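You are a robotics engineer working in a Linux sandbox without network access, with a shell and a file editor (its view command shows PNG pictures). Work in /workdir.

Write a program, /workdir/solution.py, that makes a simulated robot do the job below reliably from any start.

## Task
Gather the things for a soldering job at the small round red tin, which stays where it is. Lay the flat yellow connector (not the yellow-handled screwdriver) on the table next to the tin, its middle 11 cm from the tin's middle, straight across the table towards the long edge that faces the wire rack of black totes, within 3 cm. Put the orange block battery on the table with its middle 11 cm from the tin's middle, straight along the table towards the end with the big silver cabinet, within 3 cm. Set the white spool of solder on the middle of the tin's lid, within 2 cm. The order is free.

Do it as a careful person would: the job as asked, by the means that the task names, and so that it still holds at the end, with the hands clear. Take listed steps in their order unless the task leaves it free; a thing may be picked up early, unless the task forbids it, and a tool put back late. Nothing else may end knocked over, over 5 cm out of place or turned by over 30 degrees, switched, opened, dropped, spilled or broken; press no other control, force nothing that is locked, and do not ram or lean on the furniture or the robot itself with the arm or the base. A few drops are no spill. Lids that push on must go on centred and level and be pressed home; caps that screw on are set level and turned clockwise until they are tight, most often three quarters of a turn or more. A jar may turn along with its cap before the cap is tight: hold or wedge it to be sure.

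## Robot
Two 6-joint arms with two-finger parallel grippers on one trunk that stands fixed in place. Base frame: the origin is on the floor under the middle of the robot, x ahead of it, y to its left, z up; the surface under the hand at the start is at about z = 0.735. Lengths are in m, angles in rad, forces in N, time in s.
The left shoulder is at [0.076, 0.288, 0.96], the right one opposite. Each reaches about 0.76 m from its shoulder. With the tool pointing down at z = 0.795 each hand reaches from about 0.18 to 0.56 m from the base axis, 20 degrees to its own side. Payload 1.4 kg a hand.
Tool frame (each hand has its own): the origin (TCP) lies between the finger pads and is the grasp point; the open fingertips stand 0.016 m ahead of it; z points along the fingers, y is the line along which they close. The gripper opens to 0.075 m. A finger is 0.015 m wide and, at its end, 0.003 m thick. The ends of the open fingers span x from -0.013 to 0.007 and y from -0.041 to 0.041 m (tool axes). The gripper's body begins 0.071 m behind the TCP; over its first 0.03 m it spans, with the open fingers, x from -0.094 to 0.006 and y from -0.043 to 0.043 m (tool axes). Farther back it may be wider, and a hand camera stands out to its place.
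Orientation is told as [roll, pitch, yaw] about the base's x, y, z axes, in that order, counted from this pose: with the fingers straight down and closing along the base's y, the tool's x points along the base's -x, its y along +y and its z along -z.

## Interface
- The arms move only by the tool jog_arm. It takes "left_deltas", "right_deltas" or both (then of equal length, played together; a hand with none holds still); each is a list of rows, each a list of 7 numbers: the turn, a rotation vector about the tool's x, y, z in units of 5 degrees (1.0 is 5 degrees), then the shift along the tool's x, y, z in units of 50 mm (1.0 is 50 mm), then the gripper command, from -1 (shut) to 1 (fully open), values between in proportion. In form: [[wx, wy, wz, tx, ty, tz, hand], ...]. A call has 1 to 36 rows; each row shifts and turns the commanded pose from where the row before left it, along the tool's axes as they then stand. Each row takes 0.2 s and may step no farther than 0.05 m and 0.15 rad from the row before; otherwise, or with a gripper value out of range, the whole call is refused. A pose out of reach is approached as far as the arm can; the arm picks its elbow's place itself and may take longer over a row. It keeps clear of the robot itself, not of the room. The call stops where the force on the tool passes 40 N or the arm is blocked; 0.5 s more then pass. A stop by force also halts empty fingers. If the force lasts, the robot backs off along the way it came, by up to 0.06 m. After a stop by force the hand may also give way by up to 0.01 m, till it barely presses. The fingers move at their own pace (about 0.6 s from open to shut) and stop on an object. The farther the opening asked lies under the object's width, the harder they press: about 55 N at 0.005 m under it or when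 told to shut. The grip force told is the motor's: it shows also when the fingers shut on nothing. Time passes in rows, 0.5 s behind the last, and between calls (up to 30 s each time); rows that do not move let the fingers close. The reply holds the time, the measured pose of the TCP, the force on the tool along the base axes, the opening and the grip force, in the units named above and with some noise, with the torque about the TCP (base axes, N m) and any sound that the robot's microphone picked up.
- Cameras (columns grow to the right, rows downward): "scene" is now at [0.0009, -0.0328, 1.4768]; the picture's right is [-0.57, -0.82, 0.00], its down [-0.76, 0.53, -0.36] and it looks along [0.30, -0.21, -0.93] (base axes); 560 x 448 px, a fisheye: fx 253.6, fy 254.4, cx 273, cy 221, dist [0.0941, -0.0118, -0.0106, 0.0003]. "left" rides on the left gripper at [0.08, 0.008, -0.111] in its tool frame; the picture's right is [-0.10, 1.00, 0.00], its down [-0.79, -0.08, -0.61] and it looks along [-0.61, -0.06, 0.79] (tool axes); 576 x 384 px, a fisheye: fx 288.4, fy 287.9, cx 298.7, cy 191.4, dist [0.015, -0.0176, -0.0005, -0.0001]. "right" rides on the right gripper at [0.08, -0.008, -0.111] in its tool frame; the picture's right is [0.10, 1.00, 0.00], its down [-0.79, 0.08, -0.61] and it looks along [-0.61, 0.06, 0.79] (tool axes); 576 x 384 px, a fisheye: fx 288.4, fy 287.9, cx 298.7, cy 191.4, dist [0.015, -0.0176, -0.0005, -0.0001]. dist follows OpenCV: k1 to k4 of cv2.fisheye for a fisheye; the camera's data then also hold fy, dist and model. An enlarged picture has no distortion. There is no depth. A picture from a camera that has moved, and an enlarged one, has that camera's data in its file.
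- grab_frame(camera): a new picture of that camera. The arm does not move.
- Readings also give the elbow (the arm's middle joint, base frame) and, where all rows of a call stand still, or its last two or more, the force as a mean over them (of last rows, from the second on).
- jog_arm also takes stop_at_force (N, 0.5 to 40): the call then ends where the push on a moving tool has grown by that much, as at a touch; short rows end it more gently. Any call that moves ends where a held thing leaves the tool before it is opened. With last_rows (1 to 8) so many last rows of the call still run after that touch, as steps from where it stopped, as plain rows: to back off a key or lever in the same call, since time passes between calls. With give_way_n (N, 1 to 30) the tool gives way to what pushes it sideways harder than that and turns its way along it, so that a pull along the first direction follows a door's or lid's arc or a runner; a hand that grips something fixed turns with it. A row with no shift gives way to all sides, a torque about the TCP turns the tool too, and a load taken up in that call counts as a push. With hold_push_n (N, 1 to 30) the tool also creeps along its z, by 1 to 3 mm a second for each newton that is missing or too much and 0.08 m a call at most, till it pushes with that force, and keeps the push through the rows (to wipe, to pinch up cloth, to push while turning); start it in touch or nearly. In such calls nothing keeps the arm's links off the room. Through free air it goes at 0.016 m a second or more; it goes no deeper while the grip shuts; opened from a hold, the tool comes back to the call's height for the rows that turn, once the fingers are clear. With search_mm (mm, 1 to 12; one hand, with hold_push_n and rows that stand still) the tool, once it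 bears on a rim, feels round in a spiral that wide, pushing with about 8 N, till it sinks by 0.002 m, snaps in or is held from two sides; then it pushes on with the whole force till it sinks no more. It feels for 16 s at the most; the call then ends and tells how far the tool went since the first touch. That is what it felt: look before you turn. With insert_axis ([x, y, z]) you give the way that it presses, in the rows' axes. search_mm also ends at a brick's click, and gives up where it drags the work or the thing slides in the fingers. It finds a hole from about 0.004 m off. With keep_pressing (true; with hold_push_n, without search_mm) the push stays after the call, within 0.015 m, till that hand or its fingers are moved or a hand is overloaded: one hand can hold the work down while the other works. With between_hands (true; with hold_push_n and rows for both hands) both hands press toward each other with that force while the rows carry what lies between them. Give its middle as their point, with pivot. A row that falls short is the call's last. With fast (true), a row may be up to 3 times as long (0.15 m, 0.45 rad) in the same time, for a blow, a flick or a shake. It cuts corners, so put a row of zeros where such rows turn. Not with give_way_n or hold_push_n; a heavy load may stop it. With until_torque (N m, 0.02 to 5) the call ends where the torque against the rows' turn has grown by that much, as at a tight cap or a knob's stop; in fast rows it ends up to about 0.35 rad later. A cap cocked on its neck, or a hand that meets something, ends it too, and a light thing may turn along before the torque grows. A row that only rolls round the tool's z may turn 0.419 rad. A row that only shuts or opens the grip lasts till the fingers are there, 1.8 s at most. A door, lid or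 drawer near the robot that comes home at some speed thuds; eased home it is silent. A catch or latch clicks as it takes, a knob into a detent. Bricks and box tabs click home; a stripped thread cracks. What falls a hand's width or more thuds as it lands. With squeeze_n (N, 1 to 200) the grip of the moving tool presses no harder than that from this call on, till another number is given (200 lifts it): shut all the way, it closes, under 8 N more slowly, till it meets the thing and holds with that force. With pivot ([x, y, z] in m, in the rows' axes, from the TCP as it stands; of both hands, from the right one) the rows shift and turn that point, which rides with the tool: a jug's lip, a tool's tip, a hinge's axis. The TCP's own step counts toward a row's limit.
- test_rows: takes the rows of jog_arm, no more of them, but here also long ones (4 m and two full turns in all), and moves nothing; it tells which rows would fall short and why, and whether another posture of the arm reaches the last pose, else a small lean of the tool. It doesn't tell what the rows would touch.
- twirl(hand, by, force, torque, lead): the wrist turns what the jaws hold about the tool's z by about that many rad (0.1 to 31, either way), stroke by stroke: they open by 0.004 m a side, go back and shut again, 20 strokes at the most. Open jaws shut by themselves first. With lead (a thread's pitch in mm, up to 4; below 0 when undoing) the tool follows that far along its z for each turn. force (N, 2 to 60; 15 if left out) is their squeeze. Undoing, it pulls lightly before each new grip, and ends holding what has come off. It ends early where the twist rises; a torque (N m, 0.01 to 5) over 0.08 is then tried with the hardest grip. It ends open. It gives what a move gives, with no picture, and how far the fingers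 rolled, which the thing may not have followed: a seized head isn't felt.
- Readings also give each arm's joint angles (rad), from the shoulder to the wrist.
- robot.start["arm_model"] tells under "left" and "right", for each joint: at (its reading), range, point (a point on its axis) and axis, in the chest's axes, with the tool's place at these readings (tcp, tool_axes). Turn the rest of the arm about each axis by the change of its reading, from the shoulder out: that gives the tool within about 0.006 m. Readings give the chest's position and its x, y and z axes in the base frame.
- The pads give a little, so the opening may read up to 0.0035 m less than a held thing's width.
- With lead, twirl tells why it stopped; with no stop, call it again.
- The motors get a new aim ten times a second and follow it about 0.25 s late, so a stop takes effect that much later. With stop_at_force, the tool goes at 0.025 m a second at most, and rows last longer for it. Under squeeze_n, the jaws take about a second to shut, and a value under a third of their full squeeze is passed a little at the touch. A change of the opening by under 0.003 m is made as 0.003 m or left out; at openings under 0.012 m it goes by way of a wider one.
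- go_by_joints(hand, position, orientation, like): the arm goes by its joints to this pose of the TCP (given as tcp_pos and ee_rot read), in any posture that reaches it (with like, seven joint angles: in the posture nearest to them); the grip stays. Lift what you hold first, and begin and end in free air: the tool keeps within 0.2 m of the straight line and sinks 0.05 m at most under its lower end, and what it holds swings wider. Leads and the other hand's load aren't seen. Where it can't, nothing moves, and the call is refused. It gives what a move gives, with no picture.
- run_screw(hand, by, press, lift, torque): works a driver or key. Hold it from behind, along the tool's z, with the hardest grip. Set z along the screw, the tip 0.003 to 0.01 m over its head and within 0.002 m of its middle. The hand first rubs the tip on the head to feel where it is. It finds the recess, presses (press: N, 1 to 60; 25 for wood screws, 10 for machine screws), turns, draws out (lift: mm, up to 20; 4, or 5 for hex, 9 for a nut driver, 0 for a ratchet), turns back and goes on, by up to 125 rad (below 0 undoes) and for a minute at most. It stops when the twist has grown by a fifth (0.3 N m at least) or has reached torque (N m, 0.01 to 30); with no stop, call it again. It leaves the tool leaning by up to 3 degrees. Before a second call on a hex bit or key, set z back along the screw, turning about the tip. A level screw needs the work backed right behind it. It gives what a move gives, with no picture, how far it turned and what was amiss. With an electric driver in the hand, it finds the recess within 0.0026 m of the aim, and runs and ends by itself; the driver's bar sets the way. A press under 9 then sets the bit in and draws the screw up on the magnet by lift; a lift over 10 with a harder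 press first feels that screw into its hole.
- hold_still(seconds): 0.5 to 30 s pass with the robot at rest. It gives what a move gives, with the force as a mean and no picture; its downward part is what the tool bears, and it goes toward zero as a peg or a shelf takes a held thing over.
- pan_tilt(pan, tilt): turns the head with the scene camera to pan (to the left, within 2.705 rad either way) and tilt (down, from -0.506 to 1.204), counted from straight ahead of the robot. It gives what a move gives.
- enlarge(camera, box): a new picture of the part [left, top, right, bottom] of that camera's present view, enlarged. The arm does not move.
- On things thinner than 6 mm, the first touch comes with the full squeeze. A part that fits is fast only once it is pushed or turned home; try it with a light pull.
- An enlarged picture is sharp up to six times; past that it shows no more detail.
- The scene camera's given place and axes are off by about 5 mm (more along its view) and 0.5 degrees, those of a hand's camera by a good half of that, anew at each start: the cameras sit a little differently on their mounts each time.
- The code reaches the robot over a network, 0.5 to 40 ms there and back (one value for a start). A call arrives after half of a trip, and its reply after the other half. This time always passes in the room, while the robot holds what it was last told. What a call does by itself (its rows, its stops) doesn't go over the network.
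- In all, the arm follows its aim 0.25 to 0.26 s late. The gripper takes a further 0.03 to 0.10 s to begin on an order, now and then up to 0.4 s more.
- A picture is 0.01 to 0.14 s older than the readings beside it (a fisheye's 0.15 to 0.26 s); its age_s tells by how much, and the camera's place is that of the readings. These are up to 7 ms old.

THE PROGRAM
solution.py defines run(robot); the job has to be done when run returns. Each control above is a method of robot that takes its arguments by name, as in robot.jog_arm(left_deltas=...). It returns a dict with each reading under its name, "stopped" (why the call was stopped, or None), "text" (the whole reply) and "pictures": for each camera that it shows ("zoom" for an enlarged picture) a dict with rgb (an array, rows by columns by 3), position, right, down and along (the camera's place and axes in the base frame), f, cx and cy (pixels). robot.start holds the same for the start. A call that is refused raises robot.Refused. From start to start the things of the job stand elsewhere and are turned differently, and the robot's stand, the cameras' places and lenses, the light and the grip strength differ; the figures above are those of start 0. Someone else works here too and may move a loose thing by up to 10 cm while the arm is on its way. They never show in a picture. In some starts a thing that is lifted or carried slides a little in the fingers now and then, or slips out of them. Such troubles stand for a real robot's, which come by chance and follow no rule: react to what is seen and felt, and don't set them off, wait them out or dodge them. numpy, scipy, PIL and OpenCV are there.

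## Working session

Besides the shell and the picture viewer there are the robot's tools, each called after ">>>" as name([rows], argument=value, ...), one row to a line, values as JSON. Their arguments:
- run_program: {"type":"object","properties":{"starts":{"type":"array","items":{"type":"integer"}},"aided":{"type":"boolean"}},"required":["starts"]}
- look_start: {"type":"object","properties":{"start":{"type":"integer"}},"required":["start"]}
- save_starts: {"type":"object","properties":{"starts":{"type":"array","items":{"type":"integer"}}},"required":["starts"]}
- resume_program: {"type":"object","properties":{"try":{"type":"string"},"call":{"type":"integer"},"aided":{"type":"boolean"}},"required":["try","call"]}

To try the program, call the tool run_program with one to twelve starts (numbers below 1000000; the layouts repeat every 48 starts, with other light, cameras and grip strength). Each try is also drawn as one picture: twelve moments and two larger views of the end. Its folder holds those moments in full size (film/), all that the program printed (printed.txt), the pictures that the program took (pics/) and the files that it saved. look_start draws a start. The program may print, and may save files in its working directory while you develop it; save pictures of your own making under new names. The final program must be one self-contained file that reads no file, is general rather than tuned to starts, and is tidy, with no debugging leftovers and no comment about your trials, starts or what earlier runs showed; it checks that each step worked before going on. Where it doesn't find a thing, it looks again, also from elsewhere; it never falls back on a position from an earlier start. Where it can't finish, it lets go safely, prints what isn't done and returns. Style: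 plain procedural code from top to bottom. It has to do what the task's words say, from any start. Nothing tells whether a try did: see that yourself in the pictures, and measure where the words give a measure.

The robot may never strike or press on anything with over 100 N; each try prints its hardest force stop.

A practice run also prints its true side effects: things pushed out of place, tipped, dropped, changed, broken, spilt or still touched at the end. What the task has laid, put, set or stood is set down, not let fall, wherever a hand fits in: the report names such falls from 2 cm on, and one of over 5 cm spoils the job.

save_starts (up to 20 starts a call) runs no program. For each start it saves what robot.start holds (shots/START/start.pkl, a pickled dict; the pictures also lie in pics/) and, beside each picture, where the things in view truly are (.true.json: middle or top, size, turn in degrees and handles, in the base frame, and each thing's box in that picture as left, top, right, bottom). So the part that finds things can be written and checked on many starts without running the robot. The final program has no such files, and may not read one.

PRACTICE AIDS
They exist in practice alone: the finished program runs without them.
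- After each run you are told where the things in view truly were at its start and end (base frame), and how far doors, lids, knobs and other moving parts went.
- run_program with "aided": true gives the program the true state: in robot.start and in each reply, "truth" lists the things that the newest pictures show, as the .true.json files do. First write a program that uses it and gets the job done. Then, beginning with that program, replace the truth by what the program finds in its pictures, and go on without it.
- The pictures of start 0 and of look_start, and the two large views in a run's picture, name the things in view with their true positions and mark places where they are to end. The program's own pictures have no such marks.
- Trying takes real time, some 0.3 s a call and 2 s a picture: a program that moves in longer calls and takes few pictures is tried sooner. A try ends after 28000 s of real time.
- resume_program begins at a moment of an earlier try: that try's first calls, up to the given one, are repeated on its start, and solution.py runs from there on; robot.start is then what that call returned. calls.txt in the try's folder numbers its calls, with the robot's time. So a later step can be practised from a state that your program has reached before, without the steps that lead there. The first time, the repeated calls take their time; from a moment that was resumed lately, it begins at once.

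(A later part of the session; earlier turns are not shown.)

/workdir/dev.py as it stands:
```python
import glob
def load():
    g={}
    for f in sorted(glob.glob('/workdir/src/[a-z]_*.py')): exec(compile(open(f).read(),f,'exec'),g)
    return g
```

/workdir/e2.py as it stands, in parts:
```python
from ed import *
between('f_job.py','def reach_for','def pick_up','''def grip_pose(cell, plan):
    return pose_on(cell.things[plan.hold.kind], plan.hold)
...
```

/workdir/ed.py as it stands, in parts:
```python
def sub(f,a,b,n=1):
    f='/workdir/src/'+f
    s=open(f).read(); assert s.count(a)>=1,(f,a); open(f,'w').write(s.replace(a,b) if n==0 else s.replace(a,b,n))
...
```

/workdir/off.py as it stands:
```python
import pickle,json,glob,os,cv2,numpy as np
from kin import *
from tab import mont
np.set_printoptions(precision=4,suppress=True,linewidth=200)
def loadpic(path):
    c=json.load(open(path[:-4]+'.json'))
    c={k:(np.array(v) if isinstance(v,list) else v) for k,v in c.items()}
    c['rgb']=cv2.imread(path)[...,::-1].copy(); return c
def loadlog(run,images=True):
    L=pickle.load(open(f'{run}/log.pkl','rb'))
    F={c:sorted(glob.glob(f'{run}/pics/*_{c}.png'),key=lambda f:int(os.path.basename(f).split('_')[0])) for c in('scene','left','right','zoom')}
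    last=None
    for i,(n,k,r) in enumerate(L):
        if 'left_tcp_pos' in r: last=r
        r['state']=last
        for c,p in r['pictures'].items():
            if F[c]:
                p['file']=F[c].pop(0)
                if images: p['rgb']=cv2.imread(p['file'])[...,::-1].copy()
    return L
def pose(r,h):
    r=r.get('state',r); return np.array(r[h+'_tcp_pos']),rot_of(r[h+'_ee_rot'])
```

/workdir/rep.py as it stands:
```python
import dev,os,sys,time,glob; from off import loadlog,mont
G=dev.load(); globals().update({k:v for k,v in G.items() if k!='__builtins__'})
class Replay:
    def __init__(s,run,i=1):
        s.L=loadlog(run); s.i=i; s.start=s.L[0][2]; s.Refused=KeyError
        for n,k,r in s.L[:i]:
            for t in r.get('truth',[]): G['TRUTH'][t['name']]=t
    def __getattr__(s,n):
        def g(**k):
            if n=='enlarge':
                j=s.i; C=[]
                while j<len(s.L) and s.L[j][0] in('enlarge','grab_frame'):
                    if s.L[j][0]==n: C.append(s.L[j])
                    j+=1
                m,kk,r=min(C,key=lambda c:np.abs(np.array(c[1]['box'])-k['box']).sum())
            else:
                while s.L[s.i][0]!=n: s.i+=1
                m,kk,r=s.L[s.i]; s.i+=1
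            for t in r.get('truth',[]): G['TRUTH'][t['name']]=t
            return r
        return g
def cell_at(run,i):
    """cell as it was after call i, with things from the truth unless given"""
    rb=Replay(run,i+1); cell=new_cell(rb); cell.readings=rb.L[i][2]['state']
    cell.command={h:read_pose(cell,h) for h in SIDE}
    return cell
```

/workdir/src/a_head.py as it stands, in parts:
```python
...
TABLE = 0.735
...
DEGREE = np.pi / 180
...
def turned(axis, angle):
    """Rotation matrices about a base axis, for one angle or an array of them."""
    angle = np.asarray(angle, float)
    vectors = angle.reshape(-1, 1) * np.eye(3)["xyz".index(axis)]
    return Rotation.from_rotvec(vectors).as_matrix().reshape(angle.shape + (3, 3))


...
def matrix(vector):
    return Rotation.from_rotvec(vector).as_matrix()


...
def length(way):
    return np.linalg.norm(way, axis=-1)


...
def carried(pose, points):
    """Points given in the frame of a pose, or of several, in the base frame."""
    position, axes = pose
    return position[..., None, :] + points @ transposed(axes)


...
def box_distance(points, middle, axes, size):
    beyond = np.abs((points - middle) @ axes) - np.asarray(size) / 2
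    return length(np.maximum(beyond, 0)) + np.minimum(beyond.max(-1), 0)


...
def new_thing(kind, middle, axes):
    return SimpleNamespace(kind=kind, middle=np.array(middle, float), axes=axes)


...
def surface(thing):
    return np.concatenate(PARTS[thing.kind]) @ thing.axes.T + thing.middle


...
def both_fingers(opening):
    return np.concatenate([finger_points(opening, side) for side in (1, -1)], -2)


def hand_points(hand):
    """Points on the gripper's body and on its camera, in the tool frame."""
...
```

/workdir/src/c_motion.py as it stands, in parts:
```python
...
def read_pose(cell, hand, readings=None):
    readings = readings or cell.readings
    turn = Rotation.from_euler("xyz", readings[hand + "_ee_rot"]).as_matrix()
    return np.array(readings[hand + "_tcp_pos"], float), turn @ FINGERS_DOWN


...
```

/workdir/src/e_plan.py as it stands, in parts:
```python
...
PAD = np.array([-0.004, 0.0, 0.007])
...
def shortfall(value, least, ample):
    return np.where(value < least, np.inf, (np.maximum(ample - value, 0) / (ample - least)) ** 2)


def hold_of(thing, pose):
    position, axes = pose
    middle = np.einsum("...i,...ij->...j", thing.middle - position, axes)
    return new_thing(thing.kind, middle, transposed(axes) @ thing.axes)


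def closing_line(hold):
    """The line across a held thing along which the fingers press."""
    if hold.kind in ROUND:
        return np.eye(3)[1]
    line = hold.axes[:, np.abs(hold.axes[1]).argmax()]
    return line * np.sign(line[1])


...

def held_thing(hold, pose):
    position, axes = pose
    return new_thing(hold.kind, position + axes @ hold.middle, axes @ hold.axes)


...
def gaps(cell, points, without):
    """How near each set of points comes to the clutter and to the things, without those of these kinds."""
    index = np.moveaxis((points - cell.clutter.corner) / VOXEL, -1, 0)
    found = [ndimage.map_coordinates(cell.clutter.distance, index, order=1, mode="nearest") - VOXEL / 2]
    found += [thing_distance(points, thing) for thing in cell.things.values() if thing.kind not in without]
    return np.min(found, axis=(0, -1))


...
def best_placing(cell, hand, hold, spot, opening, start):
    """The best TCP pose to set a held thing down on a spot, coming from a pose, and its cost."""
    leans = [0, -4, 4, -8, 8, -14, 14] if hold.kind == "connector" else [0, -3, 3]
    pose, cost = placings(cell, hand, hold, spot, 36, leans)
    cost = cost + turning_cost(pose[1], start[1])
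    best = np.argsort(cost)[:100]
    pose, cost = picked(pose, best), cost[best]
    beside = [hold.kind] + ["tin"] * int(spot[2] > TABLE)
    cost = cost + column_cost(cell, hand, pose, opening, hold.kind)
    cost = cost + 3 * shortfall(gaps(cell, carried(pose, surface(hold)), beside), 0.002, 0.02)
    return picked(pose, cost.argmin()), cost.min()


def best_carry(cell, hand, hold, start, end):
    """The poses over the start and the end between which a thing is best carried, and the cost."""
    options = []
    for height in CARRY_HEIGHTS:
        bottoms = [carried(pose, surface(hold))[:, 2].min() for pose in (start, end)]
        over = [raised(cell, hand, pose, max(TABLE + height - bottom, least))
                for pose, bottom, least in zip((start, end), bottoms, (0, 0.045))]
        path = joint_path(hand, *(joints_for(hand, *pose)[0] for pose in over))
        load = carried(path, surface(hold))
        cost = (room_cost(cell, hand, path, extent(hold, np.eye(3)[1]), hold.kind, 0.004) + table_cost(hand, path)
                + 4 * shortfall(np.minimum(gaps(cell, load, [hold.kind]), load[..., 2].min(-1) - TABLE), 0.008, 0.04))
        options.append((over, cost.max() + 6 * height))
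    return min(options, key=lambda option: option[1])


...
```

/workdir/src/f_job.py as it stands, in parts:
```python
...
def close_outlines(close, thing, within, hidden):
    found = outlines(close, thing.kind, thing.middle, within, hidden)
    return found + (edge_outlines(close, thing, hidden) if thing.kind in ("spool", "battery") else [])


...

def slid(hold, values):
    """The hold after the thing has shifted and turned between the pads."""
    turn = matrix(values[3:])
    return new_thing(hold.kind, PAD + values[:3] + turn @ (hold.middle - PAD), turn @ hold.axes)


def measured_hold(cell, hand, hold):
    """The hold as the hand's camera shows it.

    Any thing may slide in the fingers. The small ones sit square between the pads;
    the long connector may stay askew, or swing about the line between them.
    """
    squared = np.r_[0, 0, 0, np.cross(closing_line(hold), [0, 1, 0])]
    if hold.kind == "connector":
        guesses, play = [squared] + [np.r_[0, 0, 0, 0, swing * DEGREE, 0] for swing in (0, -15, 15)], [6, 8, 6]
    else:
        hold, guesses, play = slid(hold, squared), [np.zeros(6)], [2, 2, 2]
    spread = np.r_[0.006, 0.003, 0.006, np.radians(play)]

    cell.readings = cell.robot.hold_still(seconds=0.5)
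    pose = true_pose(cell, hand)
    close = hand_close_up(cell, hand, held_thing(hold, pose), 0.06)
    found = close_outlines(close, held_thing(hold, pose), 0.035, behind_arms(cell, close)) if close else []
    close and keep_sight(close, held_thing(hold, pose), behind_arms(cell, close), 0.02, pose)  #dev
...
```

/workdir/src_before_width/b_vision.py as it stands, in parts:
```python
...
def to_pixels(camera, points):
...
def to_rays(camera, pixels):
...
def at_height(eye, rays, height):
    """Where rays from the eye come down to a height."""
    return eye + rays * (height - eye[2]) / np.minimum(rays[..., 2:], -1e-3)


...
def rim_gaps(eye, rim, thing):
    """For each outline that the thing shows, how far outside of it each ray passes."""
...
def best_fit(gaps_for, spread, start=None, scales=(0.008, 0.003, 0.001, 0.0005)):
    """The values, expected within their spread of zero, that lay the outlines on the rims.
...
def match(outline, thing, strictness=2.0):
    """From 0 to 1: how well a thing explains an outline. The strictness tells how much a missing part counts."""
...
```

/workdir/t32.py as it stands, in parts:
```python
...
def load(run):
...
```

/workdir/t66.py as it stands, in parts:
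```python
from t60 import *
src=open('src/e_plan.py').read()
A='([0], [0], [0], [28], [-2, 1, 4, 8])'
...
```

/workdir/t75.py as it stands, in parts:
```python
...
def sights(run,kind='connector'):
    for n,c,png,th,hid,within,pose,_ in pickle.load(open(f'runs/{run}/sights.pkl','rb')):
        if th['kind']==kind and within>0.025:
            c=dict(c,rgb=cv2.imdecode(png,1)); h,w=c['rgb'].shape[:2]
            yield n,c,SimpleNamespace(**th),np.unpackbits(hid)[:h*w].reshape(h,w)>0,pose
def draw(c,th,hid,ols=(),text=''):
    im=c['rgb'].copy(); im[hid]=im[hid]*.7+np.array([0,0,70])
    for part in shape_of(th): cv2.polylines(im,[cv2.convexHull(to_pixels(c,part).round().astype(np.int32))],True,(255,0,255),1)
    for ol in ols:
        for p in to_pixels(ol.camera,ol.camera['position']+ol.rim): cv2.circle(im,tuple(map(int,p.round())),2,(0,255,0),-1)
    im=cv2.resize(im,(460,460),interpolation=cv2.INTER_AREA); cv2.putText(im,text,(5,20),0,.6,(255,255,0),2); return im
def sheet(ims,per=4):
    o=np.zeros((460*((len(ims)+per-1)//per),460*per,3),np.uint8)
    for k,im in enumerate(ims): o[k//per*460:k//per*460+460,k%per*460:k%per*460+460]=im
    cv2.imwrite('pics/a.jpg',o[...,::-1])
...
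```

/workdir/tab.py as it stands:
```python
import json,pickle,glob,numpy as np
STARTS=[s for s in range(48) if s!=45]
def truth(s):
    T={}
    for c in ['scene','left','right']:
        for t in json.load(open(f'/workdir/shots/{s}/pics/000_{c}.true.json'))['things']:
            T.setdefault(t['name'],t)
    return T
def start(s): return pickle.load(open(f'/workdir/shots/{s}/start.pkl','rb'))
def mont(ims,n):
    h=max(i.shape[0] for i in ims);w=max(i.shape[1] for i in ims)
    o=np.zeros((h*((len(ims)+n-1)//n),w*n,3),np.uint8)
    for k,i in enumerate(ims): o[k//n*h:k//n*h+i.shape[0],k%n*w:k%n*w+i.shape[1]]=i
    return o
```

View /workdir/pics/a.jpg

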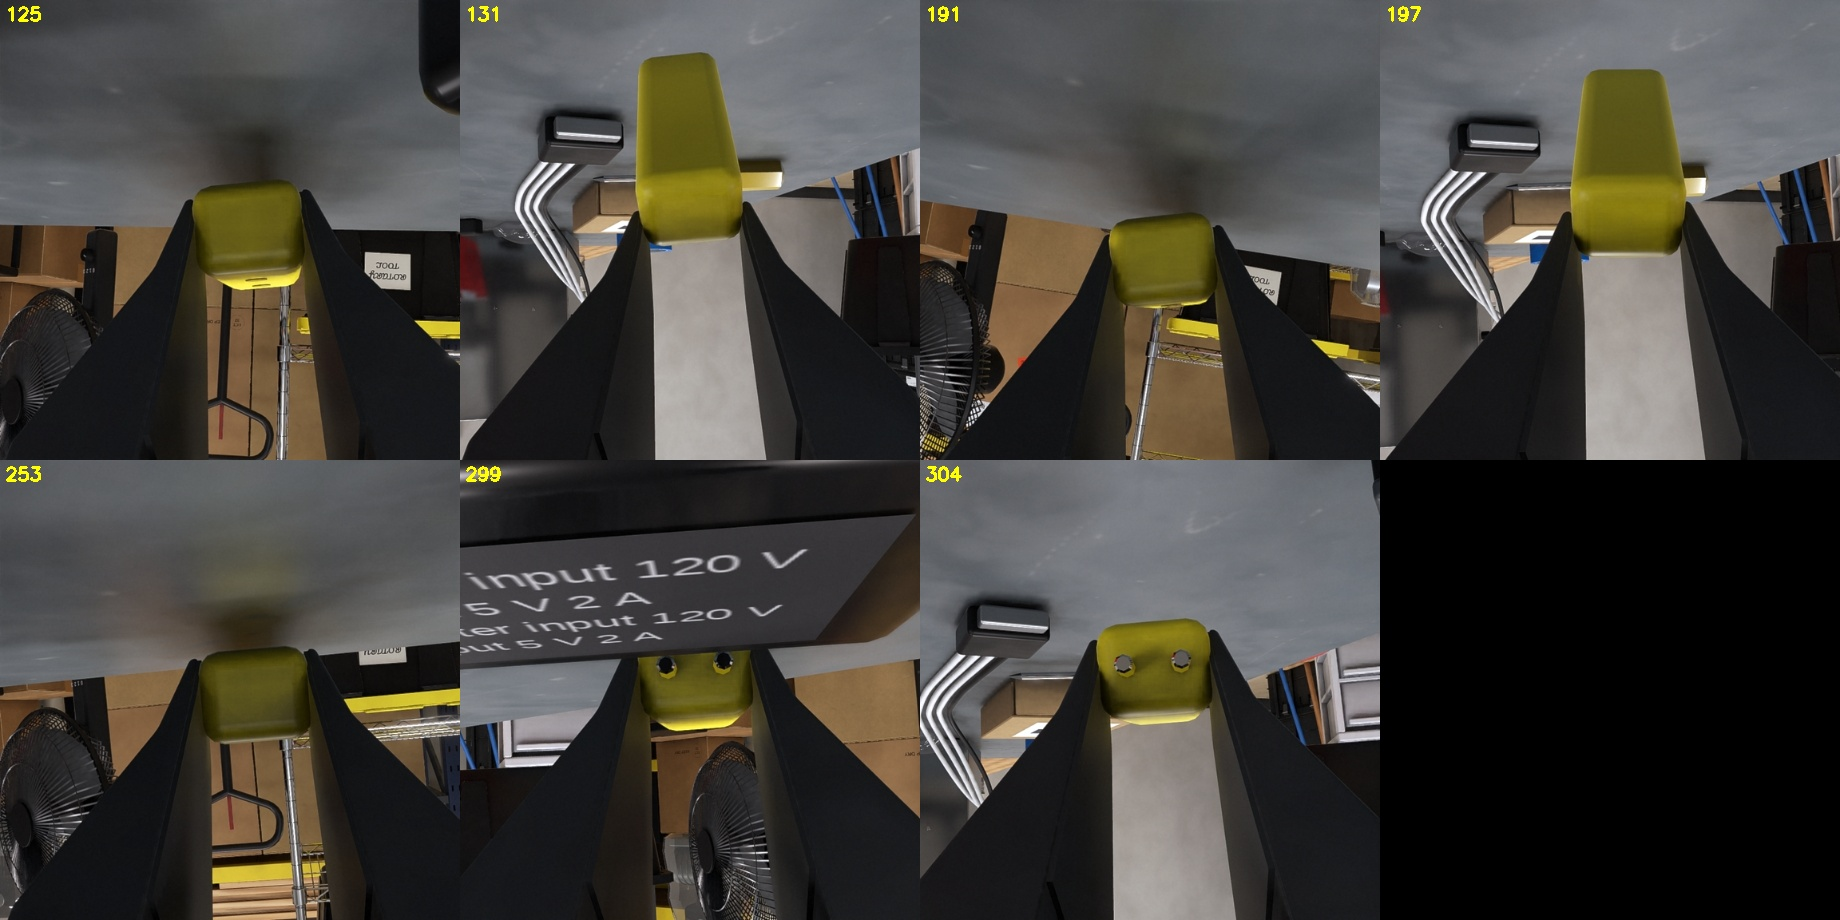

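```bash
cd /workdir && cat > t90.py <<'E'
import glob,re,numpy as np,collections
rows=[]
for f in sorted(glob.glob('runs/0[4-6]*/notes.txt')):
    kind=None; cur=[]; k=0; pad=None
    for l in open(f):
        m=re.search(r'plan (\w+) .*pad \[([^\]]*)\]',l)
        if m: kind=m.group(1); pad=m.group(2); k=0
        m=re.search(r'  hold (-?[\d.]+) \[([^\]]*)\]',l)
        if m: cur.append((float(m.group(1)),[float(x) for x in m.group(2).split()]))
        if 'held at' in l:
            if kind=='connector' and cur:
                s,v=max(cur); rows.append((f[5:17],k,s,v,pad))
            cur=[]; k+=1
print(len(rows))
for r in rows:
    if r[2]<0.5 or abs(r[3][4])>12 or (r[1]==1 and np.linalg.norm(r[3][:3])>6): print(r)
E
python t90.py
```

```text
281
('044_start143', 1, 0.32, [1.3, -5.4, 1.2, 6.4, 6.9, 6.7], '-20.2   4.3   6. ')
('044_start150', 1, 0.76, [-0.6, -2.7, 13.1, -13.6, 4.8, 0.2], '-13.9  -4.5  13.1')
('045_start202', 0, 0.06, [2.5, -0.4, -0.1, -1.3, 4.0, 2.6], '-9.3 -3.   9.2')
('045_start204', 1, 0.82, [4.4, -3.2, -3.2, -2.0, 1.2, 1.8], '-10.7  -1.1   8.8')
('045_start220', 1, 0.15, [-3.2, 1.5, -4.4, 0.3, 1.3, 4.4], '0.  0.  8.5')
('046_start191', 1, 0.72, [-2.9, -0.8, 5.2, -0.8, 7.3, -1.9], '-23.2   7.5  14.3')
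('047_start192', 0, 0.26, [-5.9, -3.7, 5.3, 6.4, -0.4, -11.3], '-22.2  -0.    8.5')
('047_start195', 1, 0.45, [3.3, 0.4, -0.5, -0.0, 2.5, -0.2], '-15.1  -3.2   5.6')
('047_start210', 1, 0.76, [-3.8, -3.0, 6.4, -10.6, -4.6, -27.7], '-18.6  -6.   10. ')
('047_start212', 0, 0.16, [1.3, 0.3, 0.7, 0.4, 0.4, 0.3], '-16.6   0.    6. ')
('047_start212', 1, 0.42, [2.7, 4.2, 5.6, -9.6, 10.3, -9.8], '-16.6   0.    6. ')
('047_start214', 0, 0.11, [4.7, 0.0, 2.4, 2.9, 12.1, -2.8], '-16.7   0.    6. ')
('048_start219', 1, 0.48, [0.8, 0.5, 0.3, 0.6, 2.9, -1.1], '-16.7  -0.    6. ')
('048_start221', 1, 0.41, [0.1, 2.1, -0.3, -0.5, -0.6, -1.7], '-16.1  -1.7   8.9')
('048_start227', 1, 0.83, [-2.0, -0.5, 6.4, -3.9, 1.4, -1.7], '-20.2   4.3   9.8')
('049_start198', 1, 0.75, [-3.6, -1.0, 13.2, -19.6, 7.4, -0.4], '-13.9  -4.5  13.2')
('049_start219', 0, 0.39, [-5.1, -0.9, 2.9, -1.8, -0.3, 3.5], '-16.7  -0.    6. ')
('049_start232', 1, 0.34, [2.7, -0.4, 9.4, 0.9, 14.4, -0.9], '-11.1   0.    6. ')
('049_start235', 1, 0.44, [0.6, 0.7, 1.1, 1.0, -2.2, 0.2], '0. 0. 6.')
('049_start238', 1, 0.6, [5.9, 0.3, -5.5, -6.3, 4.8, -0.5], '-15.1  -3.2   9.3')
('049_start239', 1, 0.59, [-4.5, 1.0, 8.1, -0.3, -0.4, 3.4], '-23.2   7.5  10.3')
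('051_start242', 1, 0.33, [1.8, 0.3, -0.1, -0.5, 0.6, -0.6], '-5.5  0.   6. ')
('051_start260', 0, 0.21, [1.4, 0.0, 0.8, -1.1, 0.2, -0.3], '-16.7  -0.    6. ')
('051_start260', 1, 0.45, [-0.6, 3.9, 9.4, -12.4, 10.0, -8.8], '-16.7  -0.    6. ')
('051_start287', 0, 0.37, [-9.7, 1.1, 11.1, 4.6, -4.8, 22.8], '-23.2   7.5  10.3')
('055_start198', 1, 0.76, [-2.1, -2.1, 18.1, -19.9, 5.9, -0.1], '-13.9  -4.5  11.1')
('055_start242', 1, 0.43, [2.0, 0.6, 5.4, -0.4, 6.2, 0.2], '0. 0. 6.')
('055_start260', 0, 0.39, [-5.0, -0.3, 3.1, -1.5, -0.2, 2.5], '-16.7  -0.    6. ')
('055_start260', 1, 0.8, [0.8, -0.2, 9.0, 1.9, 13.2, 1.3], '-16.7  -0.    6. ')
('056_start198', 1, 0.75, [-2.6, -2.3, 16.5, -12.8, 4.8, 2.5], '-15.1  -3.2  12.6')
('056_start260', 0, 0.32, [2.2, -0.0, -8.0, -0.5, 5.4, 3.7], '-16.6   0.    6. ')
('060_start288', 1, 0.8, [-1.8, -3.3, 7.3, 2.8, 6.7, 2.0], '-21.4   2.3   6. ')
('060_start298', 0, -0.02, [-1.9, -0.6, -1.5, -0.2, 2.6, -1.1], '-9.3 -3.  10.7')
('060_start298', 0, 0.09, [-1.1, 2.3, -1.4, 4.8, -0.2, 2.2], '-15.1   3.2   9.4')
('060_start300', 1, 0.47, [-0.0, -2.9, 1.9, 0.3, 2.1, -9.3], '-22.2   0.   11.6')
('063_start303', 1, 0.8, [2.0, -0.8, 6.6, 1.2, 12.1, 0.5], '-16.1   1.7   6. ')
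('063_start306', 1, 0.46, [1.3, 2.1, 2.3, 4.6, 1.7, -6.1], '-13.9  -4.5   9.6')
('063_start308', 0, 0.27, [-10.2, -8.9, 3.9, -4.8, 8.6, -2.6], '-16.1   1.7   6. ')
('063_start310', 1, 0.89, [-2.9, 0.9, 6.8, -0.2, -0.3, 0.5], '-16.1   1.7   6. ')
('064_start315', 1, 0.7, [1.2, -1.5, 8.1, 0.3, 14.3, 0.7], '-16.6   0.    6. ')
('064_start320', 0, 0.14, [1.0, -0.2, -0.3, 1.0, 0.8, -1.5], '-22.2   0.    6. ')
('064_start323', 1, 0.48, [0.6, 2.0, 0.5, -2.4, 7.3, -1.9], '-21.4   2.3   9.3')
('065_start294', 1, 0.74, [-3.3, -1.1, 15.6, -19.3, 7.0, -0.9], '-13.9  -4.5  11.2')
('065_start330', 0, 0.78, [4.5, 3.7, 7.1, 2.9, 12.7, -0.3], '-10.7   1.1   6. ')
('065_start342', 0, 0.49, [-3.4, -3.7, 6.0, -1.5, -2.1, 2.0], '-21.4  -2.3   9. ')
('065_start342', 1, 0.45, [-1.9, -0.4, 7.6, -7.1, -0.9, 4.7], '-21.4  -2.3   9. ')
('066_start342', 1, 0.25, [-6.4, -1.7, 15.9, -25.1, -3.3, -10.4], '-4.6 -1.5  8.9')
('066_start342', 0, 0.3, [-3.7, -3.8, 8.0, -16.8, -1.1, -9.3], '-23.2  -7.5  13.8')
('066_start342', 1, 0.71, [-0.7, -3.7, 9.4, -15.8, -1.1, -9.1], '-23.2  -7.5  13.8')
('066_start342', 0, -0.06, [0.9, -4.9, 2.5, -0.4, -4.2, -1.3], '5.6 0.  6. ')
('066_start342', 1, 0.7, [-12.0, -3.3, 13.4, -1.1, 5.3, -0.3], '5.6 0.  6. ')
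('066_start364', 1, 0.47, [-2.2, 3.0, -9.8, -28.4, -3.6, -7.1], '-4.1 -1.8  9. ')
('066_start390', 1, 0.75, [-0.2, 1.0, 10.9, -11.9, 5.0, -0.6], '-13.9  -4.5  13.1')
('066_start438', 1, 0.22, [0.3, -0.1, 2.1, -13.1, -0.3, -3.7], '5.  1.1 7.3')
('067_start438', 1, 0.66, [-1.2, 3.1, 13.8, -19.6, 4.8, 0.2], '-13.9  -4.5  13.1')
('067_start486', 1, 0.75, [1.7, 2.0, 11.8, -19.5, 5.9, 0.3], '-13.9  -4.5  13.1')
('067_start534', 1, 0.72, [-3.9, 1.6, 19.6, -15.4, 3.4, 3.2], '-20.2  -4.3  13. ')
('068_start338', 1, 0.45, [0.7, 0.7, -0.6, 0.2, 0.1, -0.5], '-5.5  0.   6. ')
('068_start339', 0, 0.68, [2.0, 5.1, -5.6, 4.5, 12.4, -4.2], '-15.1  -3.2   5.7')
('068_start339', 1, 0.01, [15.6, -1.4, 6.7, -2.9, -11.6, -3.1], '-15.1  -3.2   5.7')
('068_start339', 1, 0.7, [11.2, 0.2, 8.2, -15.7, 30.4, 0.3], '-13.9  -4.5   9.7')
('068_start339', 0, 0.15, [-4.8, -3.0, -1.5, -2.9, 1.2, -1.8], '-22.2   0.    6. ')
('068_start339', 1, 0.45, [2.1, 2.8, 1.4, 0.3, 0.6, 0.1], '-22.2   0.    6. ')
('068_start346', 0, 0.01, [-0.8, 0.7, -1.7, 1.2, 2.1, -0.8], '-10.1  -2.1   9.1')
('068_start348', 1, 0.76, [-0.4, 1.2, 6.2, -18.7, 5.5, 0.4], '-23.2  -7.5  12.2')
```

```bash
cd /workdir && python - <<'E'
from off import *
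L=loadlog('runs/068_start339',False)
for i in range(120,132):
    n,k,r=L[i]; print(i,n,len(k.get('left_deltas',[])),r.get('left_tcp_pos'),r.get('left_ee_rot'),r.get('left_grip_width'),r.get('left_force'),[x for x in r.get('text','').split('\n') if 'sound' in x.lower() or 'hear' in x.lower()])
E
ls runs/068_start339 runs/068_start339/film | head -50; cat t32.py | head -40
```

```text
120 jog_arm 8 [0.701, 0.1007, 0.766] [-0.171, -0.799, 0.089] 0.0599 [-8.2, 3.2, 1.0] []
121 jog_arm 10 [0.7001, 0.0999, 0.7511] [-0.168, -0.794, 0.085] 0.0599 [-3.1, 0.6, 3.1] []
122 jog_arm 1 [0.7013, 0.1005, 0.7498] [-0.164, -0.799, 0.084] 0.0252 [-6.3, 1.7, 3.1] []
123 jog_arm 4 [0.6944, 0.1042, 0.7623] [-0.143, -0.763, 0.07] 0.0252 [5.4, -2.5, -3.9] []
124 hold_still 0 [0.6943, 0.1039, 0.7622] [-0.143, -0.763, 0.07] 0.0252 [4.3, -1.2, -1.8] []
125 enlarge 0 None None None None []
126 jog_arm 36 [0.515, 0.0247, 0.8401] [-0.098, -0.866, -1.056] 0.0249 [4.2, -1.9, -1.7] []
127 jog_arm 3 [0.5094, 0.0232, 0.84] [-0.098, -0.876, -1.077] 0.0249 [5.0, -1.7, -2.1] []
128 hold_still 0 [0.5093, 0.0232, 0.84] [-0.098, -0.874, -1.077] 0.0249 [4.6, -1.3, -1.9] []
129 enlarge 0 None None None None []
130 hold_still 0 [0.5092, 0.0232, 0.84] [-0.098, -0.874, -1.077] 0.0249 [4.2, -1.6, -1.4] []
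131 enlarge 0 None None None None []
runs/068_start339:
calls.txt
dbg_01_edge.jpg
dbg_02_bare.jpg
dbg_03_heights.jpg
dbg_04_bare.jpg
dbg_05_heights.jpg
dbg_06_bare.jpg
dbg_07_heights.jpg
dbg_08_bare.jpg
dbg_09_heights.jpg
dbg_10_bare.jpg
dbg_11_heights.jpg
dbg_12_bare.jpg
dbg_13_heights.jpg
dbg_14_bare.jpg
dbg_15_heights.jpg
dbg_16_bare.jpg
dbg_17_heights.jpg
film
film.png
fits.jpg
log.pkl
notes.txt
pics
printed.txt
sights.pkl
solution.py

runs/068_start339/film:
00_0s.png
01_39s.png
02_99s.png
03_162s.png
04_254s.png
05_360s.png
06_445s.png
07_533s.png
08_597s.png
09_664s.png
10_709s.png
11_805s.png
from rep import *
import sys,pickle,os
G['show']=G['show_heights']=lambda *a:None
def load(run):
    if os.path.exists(f'runs/{run}/cell.pkl'):
        return SimpleNamespace(**pickle.load(open(f'runs/{run}/cell.pkl','rb')))
    v,keep=pickle.load(open(f'runs/{run}/pair.pkl','rb')); cell=SimpleNamespace(**v); top,other,feet=keep['top'],keep['other'],keep['feet']
    heights=G['clutter_heights'](cell,feet,top,other)
    solid = (np.arange(0, TALLEST + 0.05, VOXEL) < heights[..., None] + VOXEL / 2) & (heights[..., None] > 0)
    cell.clutter = SimpleNamespace(corner=feet[0, 0], tops=(feet + heights[..., None] * UP)[heights > 0], distance=ndimage.distance_transform_edt(~solid, VOXEL).astype(np.float32))
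    pickle.dump(vars(cell),open(f'runs/{run}/cell.pkl','wb'))
    return cell
if __name__=='__main__':
  for run in sys.argv[1:]:
    cell=load(run)
    for err in ([0,0,0],[-.012,0,0],[-.008,0,-.008],[.008,0,0]):
        cell.error={h:(np.array(err,float),np.eye(3)) for h in SIDE}
        t=time.time(); best_plan(cell,cell.things['connector'],spot_for(cell,'connector'),SIDE); print(run[-3:],err,G['NOTES'][-1][19:160].split('->')[0],'%.0fs'%(time.time()-t))
```

```bash
cd /workdir && cat > t91.py <<'E'
from rep import *
L=loadlog('runs/068_start339')
# motor's place from the head close-up of call 96
p=L[96][2]['pictures']['zoom']; P=np.array([0.66,0.06,.735]); q=to_pixels(p,P); rad=p['f']*.11/np.linalg.norm(P-p['position'])
def px(x,y): return np.array([int(q[0]-rad)+x*2*rad/460,int(q[1]-rad)+y*2*rad/460])
for h in (.035,.04,.045):
    print(h,[ (at_height(p['position'],to_rays(p,px(x-460,y)),TABLE+h)[:2]*1000) for x,y in ((700,193),(781,216),(768,281),(684,256))])
print('foot',[ (at_height(p['position'],to_rays(p,px(x-460,y)),TABLE)[:2]*1000) for x,y in ((662,305),(742,330))])
for h in (.055,.06,.065): print('tip',h,at_height(p['position'],to_rays(p,px(746-460,213)),TABLE+h)[:2]*1000)
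print('base',at_height(p['position'],to_rays(p,px(735-460,232)),TABLE+.04)[:2]*1000)
cell=cell_at('runs/068_start339',125)
# commanded path, backwards from the end
rows=L[126][1]['left_deltas']+L[127][1]['left_deltas']
pos,ax=read_pose(cell,'left',L[127][2]); path=[(pos,ax)]
for r in rows[::-1]:
    r=np.array(r); ax=ax@matrix(r[:3]*5*DEGREE).T; pos=pos-ax@(r[3:6]*.05); path.append((pos,ax))
path=path[::-1]
for pos,ax in path:
    pose=(pos+[.005,-.005,.001],ax)
    hp=carried(pose,hand_points('left')); 
    M=np.array([0.648,0.042,TABLE+.02]); A=turned('z',0.3)
    d=lambda pts:box_distance(pts,M,A,[.042,.042,.04]).min()*1000
    s=lambda pts:box_distance(pts,M+[0,0,.03],A,[.005,.005,.024]).min()*1000
    f=carried(pose,both_fingers(.025))
    print(pos*1000,'hand %.0f %.0f fingers %.0f %.0f'%(d(hp),s(hp),d(f),s(f)))
E
python t91.py
```

```text
0.035 [array([652.5,  63.2]), array([660.1,  30.2]), array([624.5,  23.6]), array([617. ,  57.2])]
0.04 [array([648.2,  63.1]), array([655.8,  30.3]), array([620.4,  23.8]), array([612.9,  57.2])]
0.045 [array([643.9,  63. ]), array([651.4,  30.4]), array([616.2,  23.9]), array([608.9,  57.1])]
foot [array([615.5,  56.6]), array([622.5,  23.4])]
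tip 0.055 [636.   43.2]
tip 0.06 [631.7  43.2]
tip 0.065 [627.3  43.2]
base [636.8  43.6]
[696.5 108.4 767.6] hand 34 27 fingers 22 27
[694.6 109.1 778.8] hand 46 34 fingers 29 34
[692.8 109.8 790.1] hand 57 43 fingers 36 40
[690.6 110.6 800.2] hand 67 52 fingers 42 46
[688.4 111.4 810.2] hand 78 61 fingers 47 52
[684.3 112.8 826. ] hand 94 76 fingers 56 60
[681.3 113.8 836. ] hand 104 86 fingers 62 66
[680.2 114.2 839.5] hand 108 90 fingers 65 68
[676.1 109.8 839.1] hand 107 89 fingers 60 63
[672.  105.3 838.6] hand 107 89 fingers 57 57
[667.5 101.1 838.3] hand 107 90 fingers 54 52
[663.2  96.9 837.9] hand 106 90 fingers 52 46
[658.4  92.8 837.6] hand 106 91 fingers 50 41
[653.8  88.8 837.4] hand 106 93 fingers 49 36
[648.8  85.  837.1] hand 107 95 fingers 49 33
[643.9  81.3 836.9] hand 107 97 fingers 49 30
[638.8  77.7 836.8] hand 107 99 fingers 48 29
[633.7  74.2 836.6] hand 108 101 fingers 48 29
[628.4  70.8 836.5] hand 109 103 fingers 47 30
[623.2  67.5 836.4] hand 110 104 fingers 47 32
[617.9  64.5 836.4] hand 110 106 fingers 46 34
[612.6  61.4 836.4] hand 111 108 fingers 46 34
[607.3  58.7 836.4] hand 112 109 fingers 46 35
[602.   55.9 836.4] hand 112 110 fingers 46 37
[596.6  53.3 836.5] hand 113 111 fingers 46 39
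[591.4  50.8 836.5] hand 113 112 fingers 47 42
[586.2  48.5 836.6] hand 113 113 fingers 49 45
[581.   46.2 836.7] hand 114 113 fingers 52 49
[571.   42.1 837. ] hand 114 115 fingers 57 58
[561.4  38.5 837.3] hand 116 117 fingers 64 67
[552.3  35.3 837.7] hand 117 120 fingers 71 76
[543.9  32.6 838. ] hand 120 123 fingers 79 85
[536.2  30.3 838.4] hand 122 126 fingers 85 93
[529.3  28.3 838.8] hand 124 129 fingers 92 100
[523.4  26.7 839.1] hand 126 132 fingers 97 106
[518.4  25.4 839.4] hand 128 134 fingers 102 111
[514.5  24.4 839.7] hand 130 136 fingers 106 115
[511.7  23.7 839.8] hand 131 137 fingers 108 118
[510.   23.3 840. ] hand 132 138 fingers 110 119
[509.4  23.2 840. ] hand 132 139 fingers 111 120
```

```bash
cd /workdir && rm -rf src_before_swing && cp -r src src_before_swing && cat ed.py && python - <<'E'
from ed import *
# the swing of a held thing counts in the carry
sub('f_job.py','''def slid(hold, values):
    """The hold after the thing has shifted and turned between the pads."""
    turn = matrix(values[3:])
    return new_thing(hold.kind, PAD + values[:3] + turn @ (hold.middle - PAD), turn @ hold.axes)


''','')
sub('e_plan.py','''def held_thing(hold, pose):''','''def slid(hold, values):
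    """The hold after the thing has shifted and turned between the pads."""
    turn = matrix(values[3:])
    return new_thing(hold.kind, PAD + values[:3] + turn @ (hold.middle - PAD), turn @ hold.axes)


def swing_by(degrees):
    """Values for slid that swing a thing about the line between the pads."""
    return np.r_[0, 0, 0, 0, degrees * DEGREE, 0]


def held_thing(hold, pose):''')
sub('e_plan.py','''    """The poses over the start and the end between which a thing is best carried, and the cost."""
    options = []
''','''    """The poses over the start and the end between which a thing is best carried, and the cost.

    There should be room for the thing to swing down in the fingers.
    """
    swung = np.concatenate([surface(slid(hold, swing_by(degrees))) for degrees in (-45, 45)])
    options = []
''')
sub('e_plan.py','''                + 4 * shortfall(np.minimum(gaps(cell, load, [hold.kind]), load[..., 2].min(-1) - TABLE), 0.008, 0.04))
''','''                + 4 * shortfall(np.minimum(gaps(cell, load, [hold.kind]), load[..., 2].min(-1) - TABLE), 0.008, 0.04)
                + 1.5 * shortfall(gaps(cell, carried(path, swung), [hold.kind]).clip(0), -0.001, 0.03))
''')
sub('e_plan.py','''    leans = [0, -4, 4, -8, 8, -14, 14] if hold.kind == "connector" else [0, -3, 3]
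''','''    leans = np.unique(np.outer([-1, 1], [0, 4, 8, 14, 22, 32, 44] if hold.kind == "connector" else [0, 3]))
''')
sub('f_job.py','''        guesses, play = [squared] + [np.r_[0, 0, 0, 0, swing * DEGREE, 0] for swing in (0, -15, 15)], [6, 8, 6]
''','''        guesses, play = [squared] + [swing_by(degrees) for degrees in (0, -15, 15, -35, 35, -55, 55)], [6, 8, 6]
''')
E
grep -n "keep_sight" src/f_job.py; cat > t92.py <<'E'
# held connectors: old guesses against new ones
from rep import *
import pickle,sys,glob
def fit(close,hold,pose,hid,swings):
    squared = np.r_[0, 0, 0, np.cross(closing_line(hold), [0, 1, 0])]
    spread = np.r_[0.006, 0.003, 0.006, np.radians([6,8,6])]
    found=close_outlines(close, held_thing(hold, pose), 0.035, hid); res=[]
    for outline, (j,guess) in product(found, enumerate([squared]+[swing_by(d) for d in swings])):
        values = guess + best_fit(lambda trial: [rim_gaps(close["position"], outline.rim, held_thing(slid(hold, guess + trial), pose))], spread)
        res.append((match(outline, held_thing(slid(hold, values), pose), 1.0) - 0.08 * min(length(values / spread), 3),j,values*G['UNITS'][:6]))
    return res
for run in sys.argv[1:]:
    if not os.path.exists(run+'/sights.pkl'): continue
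    for n,c,png,th,hid,within,pose,_ in pickle.load(open(f'{run}/sights.pkl','rb')):
        if th['kind']=='connector' and within<0.025:
            c=dict(c,rgb=cv2.imdecode(png,1)); h,w=c['rgb'].shape[:2]; hid=np.unpackbits(hid)[:h*w].reshape(h,w)>0
            t=time.process_time(); res=fit(c,hold_of(SimpleNamespace(**th),pose),pose,hid,(0,-15,15,-35,35,-55,55)); t=time.process_time()-t
            if not res: print(run[5:],n,'none'); continue
            old=max([r for r in res if r[1]<4],key=lambda r:r[0]); new=max(res,key=lambda r:r[0])
            if new[1]>=4 and new[0]>old[0]+0.02: print(run[5:],n,'%.1fs'%t,'old %.2f'%old[0],old[2],'new %.2f'%new[0],new[1],new[2],flush=True)
E
(python t92.py runs/06[0-4]* > /tmp/a.txt 2>&1 &) ; python t92.py runs/06[5-8]*; sleep 20; cat /tmp/a.txt
```

```text
def sub(f,a,b,n=1):
    f='/workdir/src/'+f
    s=open(f).read(); assert s.count(a)>=1,(f,a); open(f,'w').write(s.replace(a,b) if n==0 else s.replace(a,b,n))
def between(f,a,b,new):
    f='/workdir/src/'+f
    s=open(f).read(); i=s.index(a); j=s.index(b,i) if b else len(s); open(f,'w').write(s[:i]+new+s[j:])
56:        keep_sight(close, thing, hidden, 0.03, true_pose(cell, hand))  #dev
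112:    close and keep_sight(close, held_thing(hold, pose), behind_arms(cell, close), 0.02, pose)  #dev
065_start294 129 none
065_start342 135 none
065_start342 140 none
066_start340 131 none
066_start342 141 none
066_start364 134 none
066_start388 110 none
066_start390 137 none
066_start438 262 none
067_start438 134 none
067_start486 135 none
067_start534 134 none
068_start339 132 0.3s old 0.01 [ 15.6  -1.4   6.7  -2.9 -11.6  -3.1] new 0.28 5 [12.8 -0.9  9.  -9.6 46.1 -1.1]
068_start348 187 none
060_start288 127 none
060_start292 174 none
060_start298 166 none
064_start316 127 none
```

```bash
cd /workdir && cat > t93.py <<'E'
from rep import *
from t75 import draw,sheet
import pickle,sys,glob
ims=[]
for n,c,png,th,hid,within,pose,_ in pickle.load(open('runs/068_start339/sights.pkl','rb')):
    if th['kind']=='connector' and within<0.025 and n<200:
        c=dict(c,rgb=cv2.imdecode(png,1)); h,w=c['rgb'].shape[:2]; hid=np.unpackbits(hid)[:h*w].reshape(h,w)>0
        hold=hold_of(SimpleNamespace(**th),pose); found=close_outlines(c, held_thing(hold, pose), 0.035, hid)
        print(n,hold.middle*1000,len(found))
        for sp in ([0.006, 0.003, 0.006,6,8,6],[0.012,0.003,0.012,8,10,8]):
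          spread=np.r_[sp[:3],np.radians(sp[3:])]; res=[]
          for k,outline in enumerate(found):
            for d in (0,15,35,55):
                guess=swing_by(d)
                values = guess + best_fit(lambda trial: [rim_gaps(c["position"], outline.rim, held_thing(slid(hold, guess + trial), pose))], spread)
                t=held_thing(slid(hold, values), pose); m=match(outline,t,1.0); res.append((m,k,d,values,t))
          m,k,d,values,t=max(res,key=lambda r:r[0]); print('  ',sp[0],k,d,round(m,2),values*G['UNITS'][:6]); ims.append(draw(c,t,hid,[found[k]],f'{n} {m:.2f}'))
sheet(ims)
E
python t93.py
```

```text
126 [-12.1  -3.   22.6] 2
   0.006 0 35 0.91 [ 1.1  5.  -4.5  4.8 12.7 -4.2]
   0.012 0 15 0.91 [ 2.5  5.1 -6.5  4.6 11.8 -3.4]
132 [-6.9  1.3 18.1] 2
   0.006 0 35 0.52 [12.8 -0.9  9.  -9.6 46.1 -1.1]
   0.012 0 15 0.82 [ 15.7  -1.6  21.2 -10.9  36.4  -2.3]
192 [-2.9 -1.  22.8] 2
   0.006 0 15 0.99 [-11.    0.4   5.6   5.2   8.8 -12.3]
   0.012 0 0 0.99 [-11.2   0.6   6.    4.4   8.7 -12.9]
198 [-11.9  -2.5  27.9] 2
   0.006 0 15 0.94 [ 11.2   0.2   8.2 -15.7  30.4   0.3]
   0.012 0 15 0.94 [ 11.1   0.1   8.3 -15.8  30.4   0.5]
```

View /workdir/pics/a.jpg

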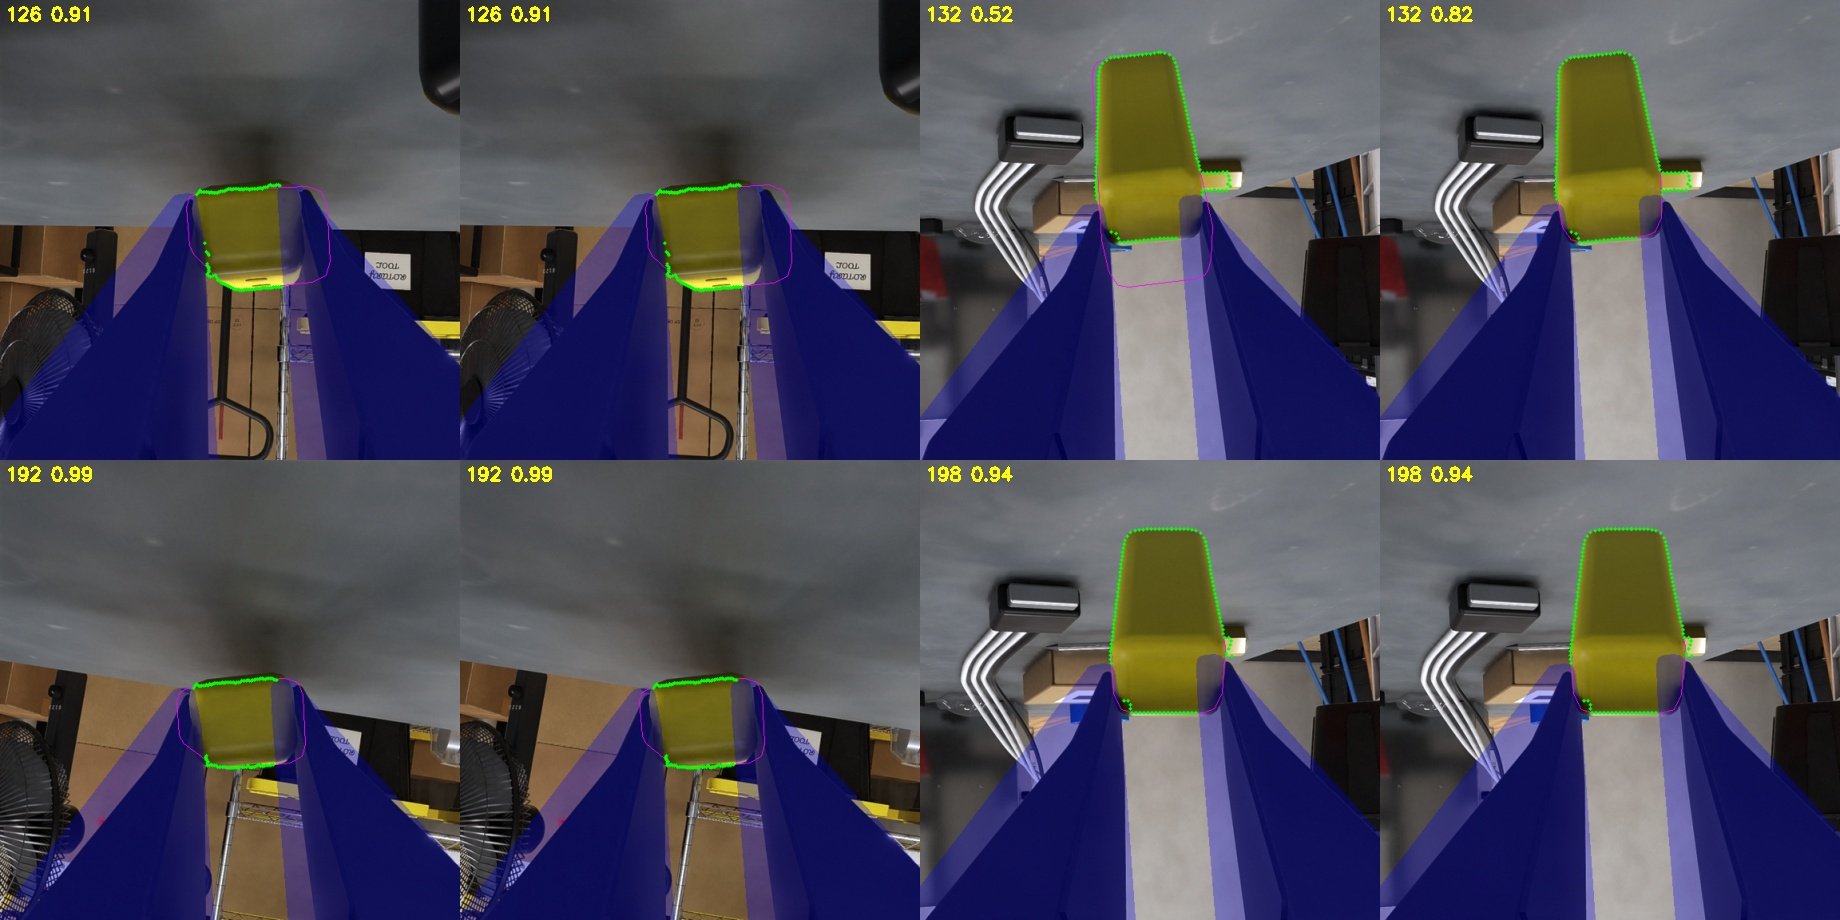

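```bash
cd /workdir && python - <<'E'
s=open('t92.py').read()
s=s.replace("values = guess + best_fit(lambda trial: [rim_gaps(close[\"position\"], outline.rim, held_thing(slid(hold, guess + trial), pose))], spread)",
"values = guess + best_fit(lambda trial: [rim_gaps(close[\"position\"], outline.rim, held_thing(slid(hold, guess + trial), pose))], spread*(1+abs(guess[4])/0.5 if j>=4 else 1))")
s=s.replace("(0,-15,15,-35,35,-55,55)","(0,-15,15,-35,35)").replace("if not res: print(run[5:],n,'none'); continue","if not res: continue")
open('t92.py','w').write(s)
E
(python t92.py runs/05[5-9]* runs/06[0-3]* > /tmp/a.txt 2>&1 &) ; python t92.py runs/06[4-8]* runs/051* runs/049*; sleep 15; cat /tmp/a.txt
```

```text
065_start335 127 0.2s old 0.59 [-2.8  0.6  5.7  7.2  0.5 22.1] new 0.71 4 [-5.5  1.8  7.5 -1.1 -5.8 18.4]
066_start340 136 0.2s old 0.69 [ -0.8  -1.    0.4 -26.9   6.4  -5.8] new 0.76 5 [  1.1  -2.7   4.4 -23.5  15.3  -1.2]
066_start342 145 0.5s old 0.25 [ -6.4  -1.7  15.9 -25.1  -3.3 -10.4] new 0.30 4 [-10.9  -6.8  19.2 -13.2 -10.2  -5.9]
066_start342 217 0.3s old 0.30 [ -3.7  -3.8   8.  -16.8  -1.1  -9.3] new 0.32 5 [ -1.6  -3.6  14.8 -15.7  12.4  -7.4]
067_start438 139 0.2s old 0.66 [ -1.2   3.1  13.8 -19.6   4.8   0.2] new 0.74 5 [ -1.3   3.2  18.  -18.9  10.9   1.5]
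068_start339 132 0.2s old 0.01 [ 15.6  -1.4   6.7  -2.9 -11.6  -3.1] new 0.58 5 [ 15.5  -1.6  21.2 -10.8  36.7  -2.9]
051_start287 125 0.2s old 0.37 [-9.7  1.1 11.1  4.6 -4.8 22.8] new 0.45 4 [-14.2  -2.3  19.    4.2  -5.2  23.1]
049_start219 123 0.2s old 0.39 [-5.1 -0.9  2.9 -1.8 -0.3  3.5] new 0.67 4 [-7.4 -0.8  7.9 -1.9  1.6  3.1]
049_start235 130 0.3s old 0.44 [ 0.6  0.7  1.1  1.  -2.2  0.2] new 0.48 4 [ 1.   0.9  1.5  0.9 -1.2 -0. ]
055_start260 128 0.2s old 0.39 [-5.  -0.3  3.  -1.6 -0.2  2.5] new 0.63 4 [-9.7  0.3 11.9 -0.9  1.1  3.3]
056_start260 132 0.2s old 0.32 [ 2.1 -0.1 -7.9 -0.4  5.4  3.8] new 0.62 5 [-17.8  -4.   34.2 -10.5  12.   -3. ]
060_start300 121 0.2s old 0.61 [ 4.8  2.1  1.7 10.   2.  -1.6] new 0.64 5 [-3.2  0.9 13.3  8.8 21.1 -9.6]
063_start306 127 0.2s old 0.46 [ 1.3  2.1  2.3  4.6  1.7 -6.1] new 0.53 5 [1.7 1.7 6.5 1.8 7.5 2. ]
```

```bash
cd /workdir && python - <<'E'
s=open('t92.py').read()
s=s.replace(", spread*(1+abs(guess[4])/0.5 if j>=4 else 1))",", spread)")
s=s.replace("[swing_by(d) for d in swings]","[swing_by(d)+(abs(d)>20)*np.r_[-0.018*pose[1][2],0,0,0] for d in swings]")
open('t92.py','w').write(s)
E
(python t92.py runs/05[5-9]* runs/06[0-3]* > /tmp/a.txt 2>&1 &) ; python t92.py runs/06[4-8]* runs/051* runs/049*; sleep 15; cat /tmp/a.txt
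```

```text
068_start339 132 0.2s old 0.01 [ 15.6  -1.4   6.7  -2.9 -11.6  -3.1] new 0.58 5 [ 15.7  -1.6  21.1 -10.8  36.4  -2.4]
```

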